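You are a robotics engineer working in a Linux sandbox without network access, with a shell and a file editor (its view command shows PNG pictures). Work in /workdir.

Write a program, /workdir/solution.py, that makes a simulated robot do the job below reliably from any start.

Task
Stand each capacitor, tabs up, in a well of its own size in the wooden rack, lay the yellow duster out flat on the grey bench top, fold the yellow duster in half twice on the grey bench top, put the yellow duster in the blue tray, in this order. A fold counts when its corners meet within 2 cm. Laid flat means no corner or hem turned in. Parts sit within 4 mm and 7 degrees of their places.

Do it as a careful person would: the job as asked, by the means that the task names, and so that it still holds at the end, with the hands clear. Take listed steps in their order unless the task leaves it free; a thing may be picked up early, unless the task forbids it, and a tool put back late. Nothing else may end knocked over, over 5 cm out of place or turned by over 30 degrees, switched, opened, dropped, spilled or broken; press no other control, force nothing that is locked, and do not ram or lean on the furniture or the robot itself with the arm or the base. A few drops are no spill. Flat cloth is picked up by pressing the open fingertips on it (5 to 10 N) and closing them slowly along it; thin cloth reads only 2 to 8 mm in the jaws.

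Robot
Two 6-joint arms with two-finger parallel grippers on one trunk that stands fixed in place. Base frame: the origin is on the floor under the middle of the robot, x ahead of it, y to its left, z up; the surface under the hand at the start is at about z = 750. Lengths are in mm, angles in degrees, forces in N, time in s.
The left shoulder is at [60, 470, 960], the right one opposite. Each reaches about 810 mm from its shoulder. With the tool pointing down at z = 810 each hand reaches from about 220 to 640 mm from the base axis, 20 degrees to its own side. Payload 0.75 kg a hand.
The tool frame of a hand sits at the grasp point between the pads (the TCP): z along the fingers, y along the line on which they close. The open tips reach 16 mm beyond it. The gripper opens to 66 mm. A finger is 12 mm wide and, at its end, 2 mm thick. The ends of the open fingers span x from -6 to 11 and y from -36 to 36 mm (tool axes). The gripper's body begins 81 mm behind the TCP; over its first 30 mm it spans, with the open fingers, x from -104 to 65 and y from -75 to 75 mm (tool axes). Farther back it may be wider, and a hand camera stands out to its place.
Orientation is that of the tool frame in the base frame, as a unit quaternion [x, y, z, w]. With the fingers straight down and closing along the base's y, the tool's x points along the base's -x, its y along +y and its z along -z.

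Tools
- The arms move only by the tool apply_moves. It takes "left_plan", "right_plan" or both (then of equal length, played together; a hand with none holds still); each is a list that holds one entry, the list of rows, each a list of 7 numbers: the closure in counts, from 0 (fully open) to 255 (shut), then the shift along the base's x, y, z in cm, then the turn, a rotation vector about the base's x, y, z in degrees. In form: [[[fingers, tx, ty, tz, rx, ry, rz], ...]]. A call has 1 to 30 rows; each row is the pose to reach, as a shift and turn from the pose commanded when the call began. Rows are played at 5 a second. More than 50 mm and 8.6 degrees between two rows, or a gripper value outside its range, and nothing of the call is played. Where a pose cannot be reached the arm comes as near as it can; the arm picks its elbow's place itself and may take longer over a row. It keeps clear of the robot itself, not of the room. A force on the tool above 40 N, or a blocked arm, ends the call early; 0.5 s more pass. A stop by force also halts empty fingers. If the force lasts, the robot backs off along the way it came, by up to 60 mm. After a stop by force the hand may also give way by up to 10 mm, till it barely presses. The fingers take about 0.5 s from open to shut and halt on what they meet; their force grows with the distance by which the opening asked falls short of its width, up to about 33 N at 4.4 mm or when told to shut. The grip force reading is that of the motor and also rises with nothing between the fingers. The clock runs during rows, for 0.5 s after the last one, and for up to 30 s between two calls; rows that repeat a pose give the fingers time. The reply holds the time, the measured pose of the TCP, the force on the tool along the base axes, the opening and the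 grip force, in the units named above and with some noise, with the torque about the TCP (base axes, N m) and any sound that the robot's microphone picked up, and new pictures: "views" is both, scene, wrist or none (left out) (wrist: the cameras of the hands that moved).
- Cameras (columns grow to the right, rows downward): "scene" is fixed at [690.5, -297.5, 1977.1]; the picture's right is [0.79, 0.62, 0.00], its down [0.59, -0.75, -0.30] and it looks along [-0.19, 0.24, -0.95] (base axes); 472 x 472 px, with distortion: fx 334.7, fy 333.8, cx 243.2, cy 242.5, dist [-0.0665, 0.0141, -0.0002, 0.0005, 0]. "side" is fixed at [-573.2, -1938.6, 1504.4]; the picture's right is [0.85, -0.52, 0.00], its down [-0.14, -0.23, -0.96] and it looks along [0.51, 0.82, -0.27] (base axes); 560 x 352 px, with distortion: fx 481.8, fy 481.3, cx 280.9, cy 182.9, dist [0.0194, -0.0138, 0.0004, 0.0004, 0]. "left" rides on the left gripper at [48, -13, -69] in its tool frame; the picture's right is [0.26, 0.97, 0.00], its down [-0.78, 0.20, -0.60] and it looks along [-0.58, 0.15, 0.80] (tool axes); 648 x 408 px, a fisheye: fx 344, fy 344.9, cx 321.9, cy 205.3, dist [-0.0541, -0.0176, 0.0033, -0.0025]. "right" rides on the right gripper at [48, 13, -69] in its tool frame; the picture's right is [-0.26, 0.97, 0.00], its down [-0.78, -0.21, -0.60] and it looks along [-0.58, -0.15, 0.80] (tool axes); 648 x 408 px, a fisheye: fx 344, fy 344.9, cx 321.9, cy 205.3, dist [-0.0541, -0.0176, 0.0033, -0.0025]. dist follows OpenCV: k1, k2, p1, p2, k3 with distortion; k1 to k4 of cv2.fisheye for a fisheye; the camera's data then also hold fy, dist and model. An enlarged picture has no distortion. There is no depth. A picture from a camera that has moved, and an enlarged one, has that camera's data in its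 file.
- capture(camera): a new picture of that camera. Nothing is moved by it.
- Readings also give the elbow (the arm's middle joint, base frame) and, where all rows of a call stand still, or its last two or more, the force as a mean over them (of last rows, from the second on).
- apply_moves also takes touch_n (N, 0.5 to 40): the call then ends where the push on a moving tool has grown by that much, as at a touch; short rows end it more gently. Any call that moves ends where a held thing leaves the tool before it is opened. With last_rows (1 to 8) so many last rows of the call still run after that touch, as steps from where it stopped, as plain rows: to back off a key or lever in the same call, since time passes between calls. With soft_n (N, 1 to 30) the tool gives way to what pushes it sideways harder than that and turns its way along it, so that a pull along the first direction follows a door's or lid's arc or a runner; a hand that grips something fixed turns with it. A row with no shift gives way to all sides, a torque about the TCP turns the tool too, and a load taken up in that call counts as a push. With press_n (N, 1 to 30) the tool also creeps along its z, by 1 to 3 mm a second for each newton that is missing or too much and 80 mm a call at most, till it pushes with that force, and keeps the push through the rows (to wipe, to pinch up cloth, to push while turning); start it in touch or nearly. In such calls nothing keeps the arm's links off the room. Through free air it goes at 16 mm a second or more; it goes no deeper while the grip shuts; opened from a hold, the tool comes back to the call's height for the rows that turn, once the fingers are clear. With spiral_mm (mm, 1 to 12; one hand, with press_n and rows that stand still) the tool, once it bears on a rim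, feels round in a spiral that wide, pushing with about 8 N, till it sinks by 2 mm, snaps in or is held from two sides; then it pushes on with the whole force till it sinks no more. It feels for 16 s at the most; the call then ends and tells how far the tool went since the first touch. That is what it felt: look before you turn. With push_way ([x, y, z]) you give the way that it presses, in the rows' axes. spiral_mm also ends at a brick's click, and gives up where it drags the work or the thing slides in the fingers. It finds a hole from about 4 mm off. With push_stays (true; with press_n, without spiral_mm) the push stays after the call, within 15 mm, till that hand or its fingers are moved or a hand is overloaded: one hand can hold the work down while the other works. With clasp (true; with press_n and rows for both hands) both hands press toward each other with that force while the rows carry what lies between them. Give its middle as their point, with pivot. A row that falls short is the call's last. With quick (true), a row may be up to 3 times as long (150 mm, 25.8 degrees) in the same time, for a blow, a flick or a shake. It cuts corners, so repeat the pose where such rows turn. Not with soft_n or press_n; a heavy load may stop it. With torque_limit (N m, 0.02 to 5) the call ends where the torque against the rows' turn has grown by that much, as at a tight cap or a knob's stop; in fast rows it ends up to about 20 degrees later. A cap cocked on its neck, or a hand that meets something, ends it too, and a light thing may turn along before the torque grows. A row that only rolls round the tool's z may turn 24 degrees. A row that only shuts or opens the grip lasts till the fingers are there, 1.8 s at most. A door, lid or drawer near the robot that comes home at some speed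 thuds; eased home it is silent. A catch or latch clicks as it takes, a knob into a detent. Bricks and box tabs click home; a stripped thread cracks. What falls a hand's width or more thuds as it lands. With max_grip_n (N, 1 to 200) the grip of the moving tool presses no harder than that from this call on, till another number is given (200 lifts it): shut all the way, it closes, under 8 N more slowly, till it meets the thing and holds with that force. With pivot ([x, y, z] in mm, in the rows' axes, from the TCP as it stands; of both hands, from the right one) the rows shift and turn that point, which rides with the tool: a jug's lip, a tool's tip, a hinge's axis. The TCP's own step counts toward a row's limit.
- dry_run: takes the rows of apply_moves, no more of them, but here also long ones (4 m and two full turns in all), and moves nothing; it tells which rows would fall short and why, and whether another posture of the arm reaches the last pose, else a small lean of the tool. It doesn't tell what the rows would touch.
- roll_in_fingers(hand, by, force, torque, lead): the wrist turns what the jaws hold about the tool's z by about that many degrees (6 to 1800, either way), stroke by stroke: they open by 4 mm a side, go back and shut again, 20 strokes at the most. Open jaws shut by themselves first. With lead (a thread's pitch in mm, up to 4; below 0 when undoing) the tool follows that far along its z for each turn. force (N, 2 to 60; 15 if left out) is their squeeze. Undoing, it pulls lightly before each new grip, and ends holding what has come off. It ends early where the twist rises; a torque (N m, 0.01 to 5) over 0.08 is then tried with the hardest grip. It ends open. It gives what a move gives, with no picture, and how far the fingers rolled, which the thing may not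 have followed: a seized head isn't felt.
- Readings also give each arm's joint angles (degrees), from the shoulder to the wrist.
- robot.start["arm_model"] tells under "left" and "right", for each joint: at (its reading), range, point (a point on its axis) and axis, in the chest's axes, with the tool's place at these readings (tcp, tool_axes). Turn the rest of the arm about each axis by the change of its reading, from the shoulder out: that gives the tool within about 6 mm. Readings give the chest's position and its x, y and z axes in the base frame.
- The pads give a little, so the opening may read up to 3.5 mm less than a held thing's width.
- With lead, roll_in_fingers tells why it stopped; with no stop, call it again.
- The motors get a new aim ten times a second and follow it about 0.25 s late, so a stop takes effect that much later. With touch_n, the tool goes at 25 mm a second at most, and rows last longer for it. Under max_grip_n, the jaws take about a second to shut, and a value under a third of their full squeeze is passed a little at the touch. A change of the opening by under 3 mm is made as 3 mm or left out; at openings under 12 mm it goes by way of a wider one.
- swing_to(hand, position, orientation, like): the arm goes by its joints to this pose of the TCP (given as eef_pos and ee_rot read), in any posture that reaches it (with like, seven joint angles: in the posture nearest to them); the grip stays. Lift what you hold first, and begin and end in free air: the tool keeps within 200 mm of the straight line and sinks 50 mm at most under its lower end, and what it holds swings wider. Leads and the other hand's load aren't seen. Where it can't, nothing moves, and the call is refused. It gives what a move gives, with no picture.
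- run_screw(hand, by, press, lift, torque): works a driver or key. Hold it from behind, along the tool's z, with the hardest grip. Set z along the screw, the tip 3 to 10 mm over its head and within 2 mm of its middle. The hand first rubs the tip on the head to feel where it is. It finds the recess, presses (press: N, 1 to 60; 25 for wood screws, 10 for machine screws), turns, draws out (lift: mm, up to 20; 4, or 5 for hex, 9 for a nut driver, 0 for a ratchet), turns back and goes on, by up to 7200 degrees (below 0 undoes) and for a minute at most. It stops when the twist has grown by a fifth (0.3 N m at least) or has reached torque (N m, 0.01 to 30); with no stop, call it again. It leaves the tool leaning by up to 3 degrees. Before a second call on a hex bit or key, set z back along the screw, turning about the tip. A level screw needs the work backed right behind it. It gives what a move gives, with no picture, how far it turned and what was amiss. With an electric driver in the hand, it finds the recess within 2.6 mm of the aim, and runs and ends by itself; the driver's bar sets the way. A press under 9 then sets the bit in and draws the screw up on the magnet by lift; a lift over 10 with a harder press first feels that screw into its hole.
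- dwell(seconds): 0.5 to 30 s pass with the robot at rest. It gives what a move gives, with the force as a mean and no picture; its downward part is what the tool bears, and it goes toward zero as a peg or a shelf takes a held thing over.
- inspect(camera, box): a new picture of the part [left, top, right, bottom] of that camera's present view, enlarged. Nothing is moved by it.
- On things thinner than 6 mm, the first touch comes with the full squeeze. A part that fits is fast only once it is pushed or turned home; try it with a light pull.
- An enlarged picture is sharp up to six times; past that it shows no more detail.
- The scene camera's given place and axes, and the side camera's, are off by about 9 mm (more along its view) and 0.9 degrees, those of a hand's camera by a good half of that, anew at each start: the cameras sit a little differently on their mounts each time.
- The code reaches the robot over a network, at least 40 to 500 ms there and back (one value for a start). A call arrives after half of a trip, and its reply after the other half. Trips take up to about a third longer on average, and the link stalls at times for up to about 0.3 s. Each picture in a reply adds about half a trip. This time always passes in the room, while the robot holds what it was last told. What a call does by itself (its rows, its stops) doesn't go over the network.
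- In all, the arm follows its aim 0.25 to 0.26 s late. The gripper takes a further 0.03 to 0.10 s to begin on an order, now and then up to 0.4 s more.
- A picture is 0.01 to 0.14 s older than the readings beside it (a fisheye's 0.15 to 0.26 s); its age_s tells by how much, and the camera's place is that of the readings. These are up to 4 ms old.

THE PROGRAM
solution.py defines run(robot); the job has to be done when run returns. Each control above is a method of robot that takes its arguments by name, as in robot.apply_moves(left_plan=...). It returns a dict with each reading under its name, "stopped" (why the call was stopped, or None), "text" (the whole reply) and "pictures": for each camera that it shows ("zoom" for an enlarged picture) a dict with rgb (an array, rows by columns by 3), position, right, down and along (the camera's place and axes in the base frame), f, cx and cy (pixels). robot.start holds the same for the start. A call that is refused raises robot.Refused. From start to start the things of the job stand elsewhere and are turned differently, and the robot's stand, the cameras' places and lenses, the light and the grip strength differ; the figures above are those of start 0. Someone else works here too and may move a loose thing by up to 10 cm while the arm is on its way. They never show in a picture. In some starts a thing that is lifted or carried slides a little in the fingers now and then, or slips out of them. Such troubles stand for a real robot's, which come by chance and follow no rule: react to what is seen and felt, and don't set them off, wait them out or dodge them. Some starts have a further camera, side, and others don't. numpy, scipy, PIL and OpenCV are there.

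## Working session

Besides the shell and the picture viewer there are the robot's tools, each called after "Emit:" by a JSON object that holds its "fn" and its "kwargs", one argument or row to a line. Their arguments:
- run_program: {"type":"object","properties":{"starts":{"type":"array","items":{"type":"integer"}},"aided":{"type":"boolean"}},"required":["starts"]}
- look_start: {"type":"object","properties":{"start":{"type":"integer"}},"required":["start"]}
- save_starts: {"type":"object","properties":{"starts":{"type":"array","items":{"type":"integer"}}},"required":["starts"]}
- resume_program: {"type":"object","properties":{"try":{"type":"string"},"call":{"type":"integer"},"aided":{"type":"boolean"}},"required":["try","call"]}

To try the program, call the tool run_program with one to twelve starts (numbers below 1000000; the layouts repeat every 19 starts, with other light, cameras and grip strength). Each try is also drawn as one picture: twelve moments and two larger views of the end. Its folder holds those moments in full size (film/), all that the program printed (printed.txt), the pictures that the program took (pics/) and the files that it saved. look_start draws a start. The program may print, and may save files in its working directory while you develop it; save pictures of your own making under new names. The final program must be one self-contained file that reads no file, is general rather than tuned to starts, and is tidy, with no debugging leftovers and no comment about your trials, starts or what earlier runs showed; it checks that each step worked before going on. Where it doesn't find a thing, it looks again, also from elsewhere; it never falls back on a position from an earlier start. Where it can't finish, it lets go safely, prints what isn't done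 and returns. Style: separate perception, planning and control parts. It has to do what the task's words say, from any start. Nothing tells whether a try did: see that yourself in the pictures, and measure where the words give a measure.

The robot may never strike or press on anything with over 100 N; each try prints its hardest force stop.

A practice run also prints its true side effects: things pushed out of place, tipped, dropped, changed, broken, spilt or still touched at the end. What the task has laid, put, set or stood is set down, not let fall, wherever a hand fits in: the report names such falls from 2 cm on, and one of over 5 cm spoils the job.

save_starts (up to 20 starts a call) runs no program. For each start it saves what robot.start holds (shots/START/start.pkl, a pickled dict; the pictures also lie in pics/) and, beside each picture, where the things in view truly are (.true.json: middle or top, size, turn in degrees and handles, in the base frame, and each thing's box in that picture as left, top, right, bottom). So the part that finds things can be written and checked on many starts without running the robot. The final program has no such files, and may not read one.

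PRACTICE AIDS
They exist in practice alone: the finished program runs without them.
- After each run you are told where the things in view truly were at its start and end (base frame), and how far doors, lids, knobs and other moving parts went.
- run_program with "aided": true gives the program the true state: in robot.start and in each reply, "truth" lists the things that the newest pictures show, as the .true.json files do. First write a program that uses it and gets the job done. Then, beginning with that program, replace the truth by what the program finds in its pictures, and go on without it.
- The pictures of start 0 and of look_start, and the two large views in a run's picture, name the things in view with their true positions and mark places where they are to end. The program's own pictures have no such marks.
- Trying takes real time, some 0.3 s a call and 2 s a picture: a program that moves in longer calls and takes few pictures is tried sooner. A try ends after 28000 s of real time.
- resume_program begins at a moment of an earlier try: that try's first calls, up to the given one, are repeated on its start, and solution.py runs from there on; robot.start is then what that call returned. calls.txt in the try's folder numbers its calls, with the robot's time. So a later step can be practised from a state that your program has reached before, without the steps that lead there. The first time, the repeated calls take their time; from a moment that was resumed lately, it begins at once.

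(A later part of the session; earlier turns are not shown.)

View /workdir/v/a.png

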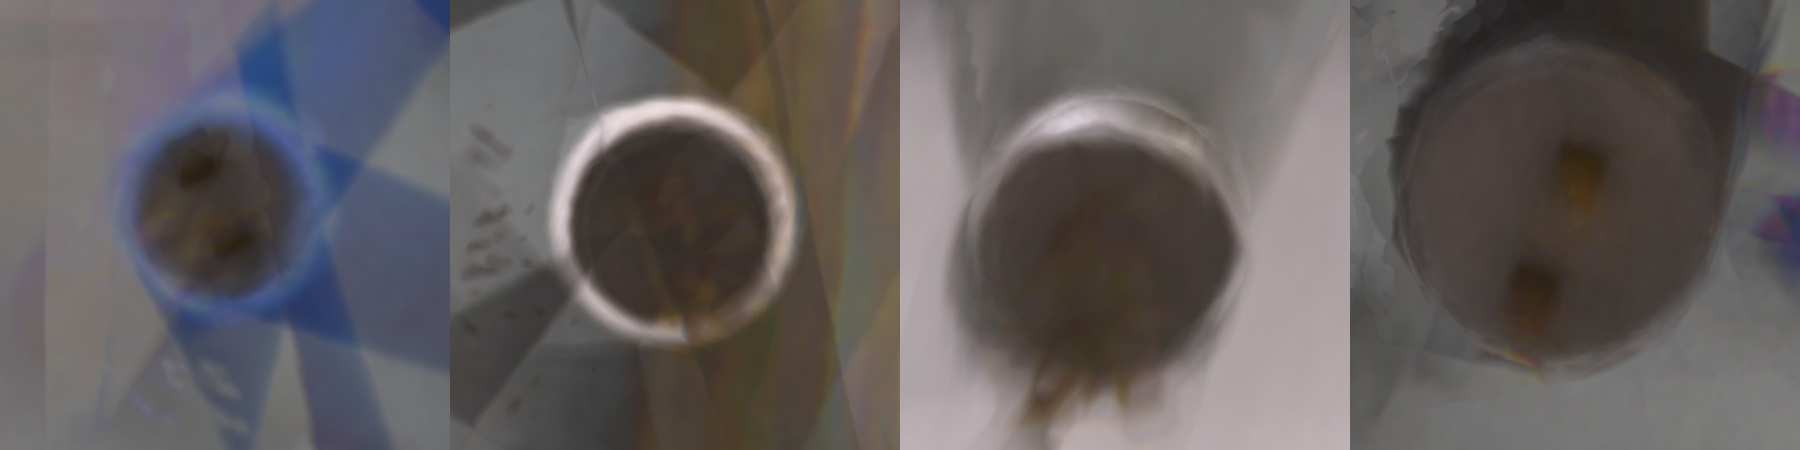

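```bash
cd /workdir && ls && cat build.py && cat src/a_head.py src/b_geometry.py
```

```text
an1.py
an10.py
an2.py
an3.py
an4.py
an5.py
an6.py
an7.py
an8.py
an9.py
build.py
cal.pkl
cal_0.pkl
cal_12.pkl
geo.py
lib.py
mont.py
pics
runs
shots
solution.py
src
start0
v
import glob,sys
s=''.join(open(f).read() for f in sorted(glob.glob('/workdir/src/*.py')))
open('/workdir/lib.py','w').write(s)
if len(sys.argv)>1:
    if sys.argv[1]=='lib': sys.exit()
    s+='\n'+open('/workdir/dev_common.py').read()+'\n'+open(sys.argv[1]).read()
open('/workdir/solution.py','w').write(s.rstrip()+'\n')
"""Rack the capacitors, lay the duster out flat, fold it twice and put it in the tray.

Parts of this file: geometry, perception, calibration, planning, control, and the job itself.
Lengths are in mm. Angles are in radians unless a name or a comment says degrees. Poses are 4 x 4 matrices.
"""
import copy
import itertools
from dataclasses import dataclass, field

import cv2
import numpy as np
from scipy.ndimage import map_coordinates
from scipy.optimize import least_squares
from scipy.spatial.transform import Rotation

BENCH_Z = 750.0
BENCH_SIZE = np.array([680.0, 1040.0])
WALL_GAP = 15.0                              # between the bench's left edge and the wall
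RACK_SIZE = np.array([230.0, 130.0, 28.0])
RACK_TOP_Z = BENCH_Z + RACK_SIZE[2]
WELL_DEPTH = 22.0
WELL_PLAY = 0.3                              # a well's radius less that of its capacitor
TRAY_SIZE = np.array([280.0, 230.0, 30.0])
TRAY_FLOOR_Z = BENCH_Z + 4.0
CARD_SIZE = np.array([193.0, 420.0, 265.0])  # the instruction card, which stands like a tent
CARD_RIDGE = 135.0                           # behind its front foot
TAB_HEIGHT = 9.0
TIP_REACH = 16.0                             # of the fingertips beyond the TCP
FULL_OPENING = 66.0
UP = np.array([0.0, 0.0, 1.0])


@dataclass(frozen=True)
class Kind:
    """A size of capacitor, and the place of its two wells along the rack."""
    name: str
    radius: float
    height: float
    well_x: float


KINDS = (Kind('blue', 12.5, 55.0, -87.5), Kind('white', 15.0, 62.0, -33.5),
         Kind('silver', 17.5, 70.0, 24.5), Kind('black', 20.0, 78.0, 86.5))
WELLS = tuple((kind, np.array([kind.well_x, y, 0.0])) for kind in KINDS for y in (35.5, -22.5))


class Trouble(Exception):
    """A step could not be done."""


# ======================================================================================================
# Geometry
# ======================================================================================================

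def unit(vector):
    vector = np.asarray(vector, float)
    return vector / (np.linalg.norm(vector, axis=-1, keepdims=True) + 1e-12)


def turn(rotation_vector):
    return cv2.Rodrigues(np.asarray(rotation_vector, float))[0]


def turn_vector(matrix):
    return Rotation.from_matrix(matrix).as_rotvec()


def nearest_turn(matrix):
    u, _, vt = np.linalg.svd(np.asarray(matrix, float))
    return u @ vt


def make_pose(position=(0, 0, 0), axes=np.eye(3)):
    pose = np.eye(4)
    pose[:3, :3], pose[:3, 3] = axes, position
    return pose


def small_pose(change):
    """The pose of a shift (mm) and a rotation vector (degrees)."""
    return make_pose(change[:3], turn(np.radians(change[3:6])))


def pose_change(pose):
    return np.r_[pose[:3, 3], np.degrees(turn_vector(pose[:3, :3]))]


def level_pose(x, y, z, yaw):
    return make_pose((x, y, z), turn((0, 0, yaw)))


def yaw_of(pose):
    return np.arctan2(pose[1, 0], pose[0, 0])


def inverse(pose):
    return make_pose(-pose[:3, :3].T @ pose[:3, 3], pose[:3, :3].T)


def carry(pose, points):
    return np.asarray(points, float) @ pose[:3, :3].T + pose[:3, 3]


def shifted(pose, shift):
    return make_pose(pose[:3, 3] + shift, pose[:3, :3])


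def lifted(pose, height):
    return shifted(pose, height * UP)


def blend(first, second, share):
    swing = turn_vector(second[:3, :3] @ first[:3, :3].T)
    return make_pose(first[:3, 3] + share * (second[:3, 3] - first[:3, 3]), turn(share * swing) @ first[:3, :3])


def tool_axes(yaw=0.0, lean=0.0, roll=0.0):
    """Fingers down with the camera facing `yaw`, the tips swung forward by `lean` and to the left by `roll` (degrees)."""
    yaw, lean, roll = np.radians([yaw, lean, roll])
    return turn((0, 0, yaw)) @ turn((0, -lean, 0)) @ turn((roll, 0, 0)) @ np.diag([-1.0, 1.0, -1.0])


def heading(angle):
    return np.stack([np.cos(angle), np.sin(angle), np.zeros_like(angle)], -1)


def bearing(vector):
    return np.arctan2(vector[1], vector[0])


def wrapped(angle, period=2 * np.pi):
    return (angle + period / 2) % period - period / 2


def at_height(points, z):
    points = np.asarray(points, float)
    return np.concatenate([points[..., :2], np.broadcast_to(z, points.shape[:-1])[..., None]], -1)


def flat_distance(first, second):
    return np.linalg.norm(np.asarray(first)[..., :2] - np.asarray(second)[..., :2], axis=-1)


def box_corners(size):
    """The four corners of a rectangle about the origin, anticlockwise."""
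    return np.array([[1, 1, 0], [-1, 1, 0], [-1, -1, 0], [1, -1, 0]]) * np.r_[size[:2], 0] / 2


class View:
    """A picture and the camera that took it; `pose` has the picture's right, down and along as its axes."""

    def __init__(self, picture):
        self.rgb = np.asarray(picture['rgb'], np.float32)
        axes = nearest_turn(np.array([picture['right'], picture['down'], picture['along']]).T)
        self.pose = make_pose(picture['position'], axes)
        self.focal = np.array([picture['f'], picture.get('fy', picture['f'])])
        self.centre = np.array([picture['cx'], picture['cy']])
        self.model = picture.get('model')
        self.dist = np.asarray(picture.get('dist', ()), float)
        self.size = np.array(self.rgb.shape[1::-1])

    @property
    def position(self):
        return self.pose[:3, 3]

    def placed(self, pose):
        view = copy.copy(self)
        view.pose = pose
        return view

    def _distort(self, local):
        k = self.dist
        if self.model == 'fisheye':
            radius = np.hypot(local[..., 0], local[..., 1]) + 1e-9
            angle = np.arctan2(radius, local[..., 2])
            a2 = np.minimum(angle, 1.25) ** 2
            return local[..., :2] * (angle * (1 + a2 * (k[0] + a2 * (k[1] + a2 * (k[2] + a2 * k[3])))) / radius)[..., None]
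        flat = local[..., :2] / np.maximum(local[..., 2:], 1e-3)
        if self.model is None:
            return flat
        x, y = flat[..., 0], flat[..., 1]
        r2 = np.minimum(x * x + y * y, 2.0)
        gain = 1 + r2 * (k[0] + r2 * (k[1] + r2 * k[4]))
        return np.stack([x * gain + 2 * k[2] * x * y + k[3] * (r2 + 2 * x * x),
                         y * gain + k[2] * (r2 + 2 * y * y) + 2 * k[3] * x * y], -1)

    def project(self, points):
        local = (np.asarray(points, float) - self.position) @ self.pose[:3, :3]
        return self._distort(local) * self.focal + self.centre

    def rays(self, pixels):
        wanted = (np.asarray(pixels, float) - self.centre) / self.focal
        guess = wanted.copy()
        for _ in range(12):
            if self.model == 'fisheye':
                angle = np.linalg.norm(guess, axis=-1, keepdims=True) + 1e-9
                local = np.concatenate([guess / angle * np.sin(angle), np.cos(angle)], -1)
            else:
                local = at_height(guess, 1.0)
            guess = guess + wanted - self._distort(local)
        return unit(local) @ self.pose[:3, :3].T

    def on_level(self, pixels, z):
        rays = self.rays(pixels)
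        return self.position + rays * ((z - self.position[2]) / np.minimum(rays[..., 2], -1e-3))[..., None]

    def shows(self, points, margin=2):
        pixels = self.project(points)
        return np.all((pixels >= margin) & (pixels <= self.size - 1 - margin), -1)

    def sample(self, points, image=None):
        """The image's values at a two-dimensional array of points; zero outside of the picture."""
        pixels = np.clip(self.project(points), -9, 9999).astype(np.float32)
        image = self.rgb if image is None else np.asarray(image, np.float32)
        return cv2.remap(image, pixels[..., 0], pixels[..., 1], cv2.INTER_LINEAR)

    def covered_by(self, points):
        """Mask of the picture's part within the outline of these points."""
        mask = np.zeros(self.rgb.shape[:2], np.uint8)
        pixels = np.clip(self.project(points), -5000, 5000).reshape(-1, 2)
        cv2.fillConvexPoly(mask, cv2.convexHull(np.round(pixels).astype(np.int32)), 1)
        return mask > 0

    def box_round(self, points, least=40):
        """A square part of the picture that holds these points, as far as it can."""
        pixels = np.clip(self.project(points).reshape(-1, 2), 0, self.size)
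        half = np.clip(np.ptp(pixels, axis=0).max() / 2, least, self.size.min() / 2 - 1)
        middle = np.clip((pixels.min(0) + pixels.max(0)) / 2, half, self.size - half)
        return [int(value) for value in np.r_[middle - half, middle + half]]


class Grid:
    """A level raster of points; columns run along its own x and rows along its own y."""

    def __init__(self, pose, size, step):
        self.pose, self.step = pose, step
        self.half = np.round(np.asarray(size[:2], float) / 2 / step)
        x, y = np.meshgrid(*(np.arange(-half, half + 1) * step for half in self.half))
        self.local = np.stack([x, y, np.zeros_like(x)], -1)
        self.points = carry(pose, self.local)

    def point(self, cells):
        return carry(self.pose, at_height((np.asarray(cells, float) - self.half) * self.step, 0.0))

    def cell(self, points):
        return carry(inverse(self.pose), points)[..., :2] / self.step + self.half


class Chain:
    """The six moving joints of an arm, as the robot describes them."""
    JOINTS = [0, 1, 3, 4, 5, 6]

    def __init__(self, model, chest):
        self.zero = np.radians(np.array(model['at'])[self.JOINTS])
        self.limits = np.radians(np.array(model['range'])[self.JOINTS])
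        self.points = np.array(model['point'])[self.JOINTS] + chest
        self.axes = unit(np.array(model['axis'])[self.JOINTS])
        self.tool = make_pose(np.array(model['tcp']) + chest, nearest_turn(np.array(model['tool_axes']).T))
        self.shoulder = self.points[1]

    def forward(self, joints):
        """The tool's pose, the Jacobian and a point on each joint's axis."""
        pose, axes, points = np.eye(4), np.empty((6, 3)), np.empty((6, 3))
        for i in range(6):
            axes[i], points[i] = pose[:3, :3] @ self.axes[i], carry(pose, self.points[i])
            swing = turn(self.axes[i] * (joints[i] - self.zero[i]))
            pose = pose @ make_pose(self.points[i] - swing @ self.points[i], swing)
        pose = pose @ self.tool
        return pose, np.vstack([np.cross(axes, pose[:3, 3] - points).T, axes.T]), points

    def pose(self, joints):
        return self.forward(joints)[0]

    def weight_torques(self, joints):
        """Roughly what each joint bears of the arm's own weight (N m)."""
        _, jacobian, points = self.forward(joints)
        links = ((1, 1.3, (points[1] + points[2]) / 2), (2, 1.2, (points[2] + points[4]) / 2),
                 (3, 0.6, points[4]), (4, 1.0, points[5]))
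        torques = np.zeros(6)
        for last, mass, middle in links:
            moments = np.cross((middle - points[:last + 1]) / 1000, -9.81 * mass * UP)
            torques[:last + 1] += np.sum(moments * jacobian[3:, :last + 1].T, 1)
        return torques

    def backward(self, pose, seed):
        """The joints near `seed` that give this pose, or None."""
        joints = np.array(seed, float)
        for _ in range(40):
            reached, jacobian, _ = self.forward(joints)
            miss = np.r_[pose[:3, 3] - reached[:3, 3], 200 * turn_vector(pose[:3, :3] @ reached[:3, :3].T)]
            if np.abs(miss).max() < 0.02:
                return joints
            jacobian[3:] *= 200
            step = np.linalg.solve(jacobian.T @ jacobian + 4 * np.eye(6), jacobian.T @ miss)
            joints += step * min(1.0, 0.4 / np.abs(step).max())
        return None

    def direct(self, pose):
        """The joints for this pose with the elbow up and the wrist bent down, or None; limits aren't checked."""
        wrist = carry(pose @ inverse(self.tool), self.points[4])
        upper, fore = self.points[2] - self.shoulder, self.points[4] - self.points[2]
        lengths = np.linalg.norm(upper), np.linalg.norm(fore), np.linalg.norm(wrist - self.shoulder)
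        if not 60 < lengths[2] < lengths[0] + lengths[1] - 1:
            return None

        def slopes(a, b, reach):
            rise = np.arcsin(reach[2] / np.linalg.norm(reach))
            c = np.linalg.norm(reach)
            return rise + np.arccos((a * a + c * c - b * b) / (2 * a * c)), np.arccos((a * a + b * b - c * c) / (2 * a * b))

        was, now = self.points[4] - self.shoulder, wrist - self.shoulder
        (raised_was, bend_was), (raised, bend) = slopes(*lengths[:2], was), slopes(*lengths[:2], now)
        joints = self.zero.copy()
        joints[:3] += [wrapped(bearing(now) - bearing(was)) * self.axes[0, 2], raised_was - raised, bend_was - bend]
        joints[3:] = 0.0
        straight, jacobian, _ = self.forward(joints)
        roll, pitch, spin = jacobian[3:, 3:].T
        frame = np.array([roll, pitch, np.cross(roll, pitch)]).T
        wanted = nearest_turn(frame.T @ pose[:3, :3] @ straight[:3, :3].T @ frame)
        bent = np.arccos(np.clip(wanted[0, 0], -1, 1))
        joints[3:] = (np.arctan2(wanted[1, 0], -wanted[2, 0]), bent,
                      np.arctan2(wanted[0, 1], wanted[0, 2]) * np.sign(roll @ spin))
        return self.backward(pose, joints)

    def margin(self, joints):
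        """How far the nearest joint is from its limit."""
        return min(np.min(joints - self.limits[:, 0]), np.min(self.limits[:, 1] - joints))
```

```bash
cd /workdir && cat src/c_perception.py
```

```text
# ======================================================================================================
# Perception: colours, edges, and the fixed things
# ======================================================================================================

GREY = 128.0                                  # pictures are balanced to show the bench at this level
FINGER_LEVEL = 90.0
FINGER_CORNER = np.array([7.0, 33.3, 16.0])   # of an open finger, in the tool frame


def bench_colour(view, former=None):
    """The colour in which this picture shows the bench top, or `former` if it shows too little of it."""
    colours = view.sample(Grid(level_pose(560, 115, BENCH_Z, 0), (600, 960), 6).points).reshape(-1, 3)
    colours = colours[colours.min(1) > 50] if former is None else view.rgb[::4, ::4].reshape(-1, 3)
    guess = np.array([0.99, 1.0, 0.92]) if former is None else former / former[1]
    colours = colours[(colours[:, 1] > 70) & (colours[:, 1] < 225)]
    for tolerance in ((0.13, 0.06, 0.035) if former is None else (0.035,)):
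        alike = colours[np.abs(colours / colours[:, 1:2] - guess).max(1) < tolerance]
        if len(alike) < 300:
            return guess * GREY if former is None else former
        colour = np.median(alike, 0)
        guess = colour / colour[1]
    return colour if former is None else former / former[1] * colour[1]


def ramp(value, low, high):
    return np.clip((value - low) / (high - low), 0, 1)


def shares(rgb):
    """Green and blue as shares of red."""
    return rgb[..., 1] / (rgb[..., 0] + 1), rgb[..., 2] / (rgb[..., 0] + 1)


def bright_wood(rgb):
    green, blue = shares(rgb)
    return ramp(rgb[..., 0], 95, 135) * ramp(-np.abs(blue - 0.53), -0.2, -0.12) * ramp(-np.abs(green - 0.77), -0.14, -0.08)


def bench_grey(rgb):
    level = rgb.mean(-1)
    return ramp(-np.ptp(rgb, axis=-1) / (level + 1), -0.075, -0.04) * ramp(level, 65, 90) * ramp(-level, -190, -165)


def blueness(rgb):
    return (rgb[..., 2] - rgb[..., 0]) / (rgb[..., 2] + rgb[..., 0] + 20)


def smooth(image, sigma):
    return cv2.GaussianBlur(np.asarray(image, np.float32), (0, 0), sigma)


def values_at(image, pixels, outside=np.nan):
    where = [pixels[..., 1], pixels[..., 0]]
    if image.ndim == 2:
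        return map_coordinates(np.asarray(image, np.float32), where, order=1, cval=outside)
    return np.stack([values_at(image[..., i], pixels, outside) for i in range(image.shape[2])], -1)


@dataclass
class Edges:
    """Where a picture shows the edges of a model."""
    pixels: np.ndarray
    normals: np.ndarray
    found: np.ndarray
    before: np.ndarray
    after: np.ndarray

    def misses(self, view, points):
        return np.sum((view.project(points[self.found]) - self.pixels[self.found]) * self.normals[self.found], 1)


def snap_to_edges(view, points, tangents, outwards, reach, step_of, least):
    """Searches `reach` mm across each model edge for the greatest `step_of(inner colour, outer colour)`."""
    pixels = view.project(points)
    along = unit(view.project(points + 0.3 * tangents) - pixels)
    normals = np.stack([along[:, 1], -along[:, 0]], 1)
    normals *= np.sign(np.sum(normals * (view.project(points + 0.3 * outwards) - pixels), 1))[:, None]
    span = max(2.0, reach * view.focal[0] / np.median(np.linalg.norm(points - view.position, axis=1)))
    offsets = np.arange(-span - 1, span + 1.01, 0.25)
    profiles = values_at(smooth(view.rgb, 0.6), pixels[:, None] + offsets[:, None] * normals[:, None])
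    inside = ~np.isnan(profiles).any((1, 2))
    profiles = np.nan_to_num(profiles)
    steps = step_of(profiles[:, :-8], profiles[:, 8:])
    best, rows = steps.argmax(1), np.arange(len(points))
    found = inside & (best > 0) & (best < steps.shape[1] - 1) & (steps[rows, best] > least)
    best = np.clip(best, 1, steps.shape[1] - 2)
    low, top, high = (steps[rows, best + i] for i in (-1, 0, 1))
    offset = offsets[best + 4] + 0.25 * np.clip(0.5 * (low - high) / (low - 2 * top + high - 1e-9), -1, 1)
    return Edges(pixels + offset[:, None] * normals, normals, found, profiles[rows, best], profiles[rows, best + 8])


def circle(radius, count):
    """Points, tangents and outward directions."""
    outwards = heading(np.arange(count) * 2 * np.pi / count)
    return radius * outwards, np.cross(UP, outwards), outwards


def outline(corners, spacing, trim):
    """Points, tangents and outward directions along the sides of an anticlockwise polygon."""
    points, tangents = [], []
    for first, second in zip(corners, np.roll(corners, -1, 0)):
        lengths = np.arange(trim, np.linalg.norm(second - first) - trim, spacing)
        points.append(first + lengths[:, None] * unit(second - first))
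        tangents.append(np.tile(unit(second - first), (len(lengths), 1)))
    tangents = np.vstack(tangents)
    return np.vstack(points), tangents, np.cross(tangents, UP)


def best_match(view, evidence, template, guess, span, yaws):
    """The level pose near `guess` at which `template`, a Grid with weights, gathers the most evidence."""
    grid, weights = template
    best = (-np.inf, None)
    for yaw in yaws:
        area = Grid(guess @ level_pose(0, 0, 0, yaw), 2 * grid.half * grid.step + 2 * span, grid.step)
        scores = cv2.matchTemplate(view.sample(area.points, evidence), weights.astype(np.float32), cv2.TM_CCORR)
        _, score, _, cell = cv2.minMaxLoc(scores)
        if score > best[0]:
            best = (score, make_pose(area.point(np.array(cell) + grid.half), area.pose[:3, :3]))
    return best[0] / np.abs(weights).sum(), best[1]


def within(points, size, grow=0.0):
    return np.all(np.abs(points[..., :2]) < np.asarray(size[:2]) / 2 + grow, -1)


def rack_template(step):
    grid = Grid(np.eye(4), RACK_SIZE + 30, step)
    weights = np.where(within(grid.local, RACK_SIZE), 1.0, -1.0)
    for kind, centre in WELLS:
        weights[flat_distance(grid.local, centre) < kind.radius] = -2.0
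    return grid, weights


def rack_edges():
    """Points, tangents, directions toward the wood, and which of them lie on a well."""
    wells = [circle(kind.radius + WELL_PLAY, 40) for kind, _ in WELLS]
    sides = outline(box_corners(RACK_SIZE), 5, 9)
    points = np.vstack([well[0] + centre for well, (_, centre) in zip(wells, WELLS)] + [sides[0]])
    return (points, np.vstack([well[1] for well in wells] + [sides[1]]),
            np.vstack([well[2] for well in wells] + [-sides[2]]), np.arange(len(points)) < 40 * len(WELLS))


def search_rack(view, guess, span, turns, hidden=None):
    """A rough pose of the rack's top within `span` mm and `turns` degrees of `guess`, with its score."""
    evidence = 2 * bright_wood(smooth(view.rgb, 0.7)) - 1
    if hidden is not None:
        evidence[hidden] = 0
    _, rough = best_match(view, evidence, rack_template(4), guess, span, np.radians(np.arange(-turns, turns + 1, 4)))
    return best_match(view, evidence, rack_template(2), rough, 8, np.radians(np.arange(-3, 4)))


@dataclass
class Sighting:
    """The rack's pose as one picture shows it, and the weight of each of its six parts."""
    pose: np.ndarray
    information: np.ndarray
    support: int


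def fit_rack(view, guess, level, hidden=None):
    """The pose of the rack's top from its edges; with `level` it only shifts and turns on the bench."""
    points, tangents, woodward, on_well = rack_edges()
    free = [0, 1, 5] if level else list(range(6))
    pose = guess

    def moved(change):
        full = np.zeros(6)
        full[free] = change[:-1]
        return pose @ small_pose(full)

    for reach in (7, 5, 3.5, 2.2, 1.4):
        world = carry(pose, points)
        edges = snap_to_edges(view, world, tangents @ pose[:3, :3].T, woodward @ pose[:3, :3].T, reach,
                              lambda inner, outer: outer[..., 0] - inner[..., 0], 15)
        edges.found &= (shares(edges.after)[1] < 0.75) & ((shares(edges.before)[1] < 0.8) | ~on_well)
        edges.found &= on_well | (np.sum(woodward @ pose[:3, :3].T * (world - view.position), 1) < 0)
        if hidden is not None:
            edges.found &= values_at(hidden, edges.pixels, 1) < 0.1
        if edges.found.sum() < 40:
            return None
        fit = least_squares(lambda x: np.r_[edges.misses(view, carry(moved(x), points)) + x[-1], 3 * x[-1], 0.01 * x],
                            np.zeros(len(free) + 1), loss='cauchy', f_scale=max(0.3, reach / 6))
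        pose = moved(fit.x)
    good = np.abs(fit.fun[:edges.found.sum()]) < 0.6
    if good.sum() < 40 or good.mean() < 0.6:
        return None
    spread = np.linalg.inv(fit.jac.T @ fit.jac)[:-1, :-1]
    return Sighting(pose, np.linalg.inv(spread), int((good & on_well[edges.found]).sum()))


def find_bench(view):
    """The pose of the bench top's middle."""
    points, _, outwards = outline(box_corners(BENCH_SIZE), 10, 10)
    colours, grey = smooth(view.rgb, 0.7), bench_grey(smooth(view.rgb, 0.7))
    shifts = at_height(np.array(list(itertools.product(np.arange(420, 700, 3.0), np.arange(0, 230, 3.0)))), BENCH_Z)
    inner, outer = (shifts[:, None] + points + side * outwards for side in (-5, 5))
    contrast = ramp(np.linalg.norm(view.sample(inner, colours) - view.sample(outer, colours), axis=-1), 4, 45)
    return make_pose(shifts[np.argmax((contrast * view.sample(inner, grey) * view.shows(outer)).sum(1))])


def find_tray(view, guess, span, turns):
    """The pose of the middle of the tray's rim, or None."""
    grid = Grid(np.eye(4), TRAY_SIZE + 40, 4)
    weights = np.where(within(grid.local, TRAY_SIZE), 1.0, -1.0)
    evidence = 2 * ramp(blueness(view.rgb), 0.12, 0.25) - 1
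    score, pose = best_match(view, evidence, (grid, weights), guess, span, np.radians(np.arange(-turns, turns + 1, 4)))
    if score < 0.15:
        return None
    points, tangents, outwards = outline(box_corners(TRAY_SIZE), 6, 25)
    for reach in (12, 6, 3):
        world, axes = carry(pose, points), pose[:3, :3].T
        edges = snap_to_edges(view, world, tangents @ axes, outwards @ axes, reach,
                              lambda inner, outer: blueness(inner) - blueness(outer), 0.08)
        if edges.found.sum() < 30:
            return None
        # A wall that faces the camera hides the rim's outer edge, and ends at its own foot.
        facing = np.sum(outwards @ axes * (view.position - world), 1) > 0
        seen = points - np.outer(facing, TRAY_SIZE[2] * UP)
        fit = least_squares(lambda x: np.r_[edges.misses(view, carry(pose @ level_pose(x[0], x[1], 0, x[2] / 100),
                                                                      seen + x[3] * outwards)), 0.5 * x[3], 0.01 * x],
                            np.zeros(4), loss='cauchy', f_scale=0.7)
        pose = pose @ level_pose(fit.x[0], fit.x[1], 0, fit.x[2] / 100)
    return pose


def find_card(view, bench):
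    """The pose of the middle of the instruction card's front foot, or None."""
    level = view.rgb.mean(-1)
    paper = ramp(level, 145, 180) * ramp(-np.ptp(view.rgb, axis=-1) / (level + 1), -0.25, -0.17)
    grey = bench_grey(smooth(view.rgb, 0.7))
    across, up = np.array([0, CARD_SIZE[1] / 2, 0]), np.array([CARD_RIDGE, 0, CARD_SIZE[2]])
    u, w = np.linspace(-0.97, 0.97, 28)[:, None], np.linspace(0.03, 0.5, 8)[:, None]
    inner = np.vstack([u * across + 0.015 * up, 0.975 * across + w * up, -0.975 * across + w * up])
    outer = np.vstack([u * across - (10, 0, 0), 1.05 * across + w * up, -1.05 * across + w * up])

    def seen(poses, points, image):
        x, y, yaw = poses.T[:, :, None]
        return view.sample(np.stack([x + np.cos(yaw) * points[:, 0] - np.sin(yaw) * points[:, 1],
                                     y + np.sin(yaw) * points[:, 0] + np.cos(yaw) * points[:, 1],
                                     BENCH_Z + points[:, 2] + 0 * x], -1), image)

    best = np.r_[bench[:2, 3] + (100, 150), 0.0]
    for spans, steps in (((200, 300, 0.6), (5, 20, 0.04)), ((10, 40, 0.04), (2, 3, 0.01))):
        tries = best + np.array(list(itertools.product(*(np.arange(-a, a + b / 2, b) for a, b in zip(spans, steps)))))
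        scores = np.concatenate([(seen(part, inner, paper) * seen(part, outer, grey)).mean(1)
                                 for part in np.array_split(tries, 8)])
        best = tries[scores.argmax()]
    return level_pose(best[0], best[1], BENCH_Z, best[2]) if scores.max() > 0.25 else None


def find_fingertips(views):
    """The pixels of the open fingers' two foremost corners; `views` are in the tool frame, before changing backgrounds."""
    view = views[0]
    brightest = np.max([smooth(each.rgb.max(-1), 0.6) for each in views], 0)
    fine = cv2.resize(brightest, None, fx=4, fy=4, interpolation=cv2.INTER_LINEAR)
    dark = cv2.morphologyEx((fine < FINGER_LEVEL).astype(np.uint8), cv2.MORPH_OPEN, np.ones((3, 3)))
    _, parts = cv2.connectedComponents(dark)
    tips = []
    for side in (-1, 1):
        corner = FINGER_CORNER * (1, side, 1)
        root = np.round(4 * view.project(corner + (0, 12 * side, -22))).astype(int)
        near = parts[max(root[1] - 100, 0):root[1] + 100, max(root[0] - 100, 0):root[0] + 100]
        if not near.any():
            return None
        pixels = (np.argwhere(parts == np.bincount(near[near > 0]).argmax())[:, ::-1] - 1.5) / 4
        pixels = pixels[np.linalg.norm(pixels - view.project(corner), axis=1) < 70]
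        if len(pixels) == 0:
            return None
        forward = unit(view.project(corner + (1, -0.8 * side, 1)) - view.project(corner))
        tips.append(pixels[np.argsort(pixels @ forward)[-8:]].mean(0))
    return np.array(tips)
```

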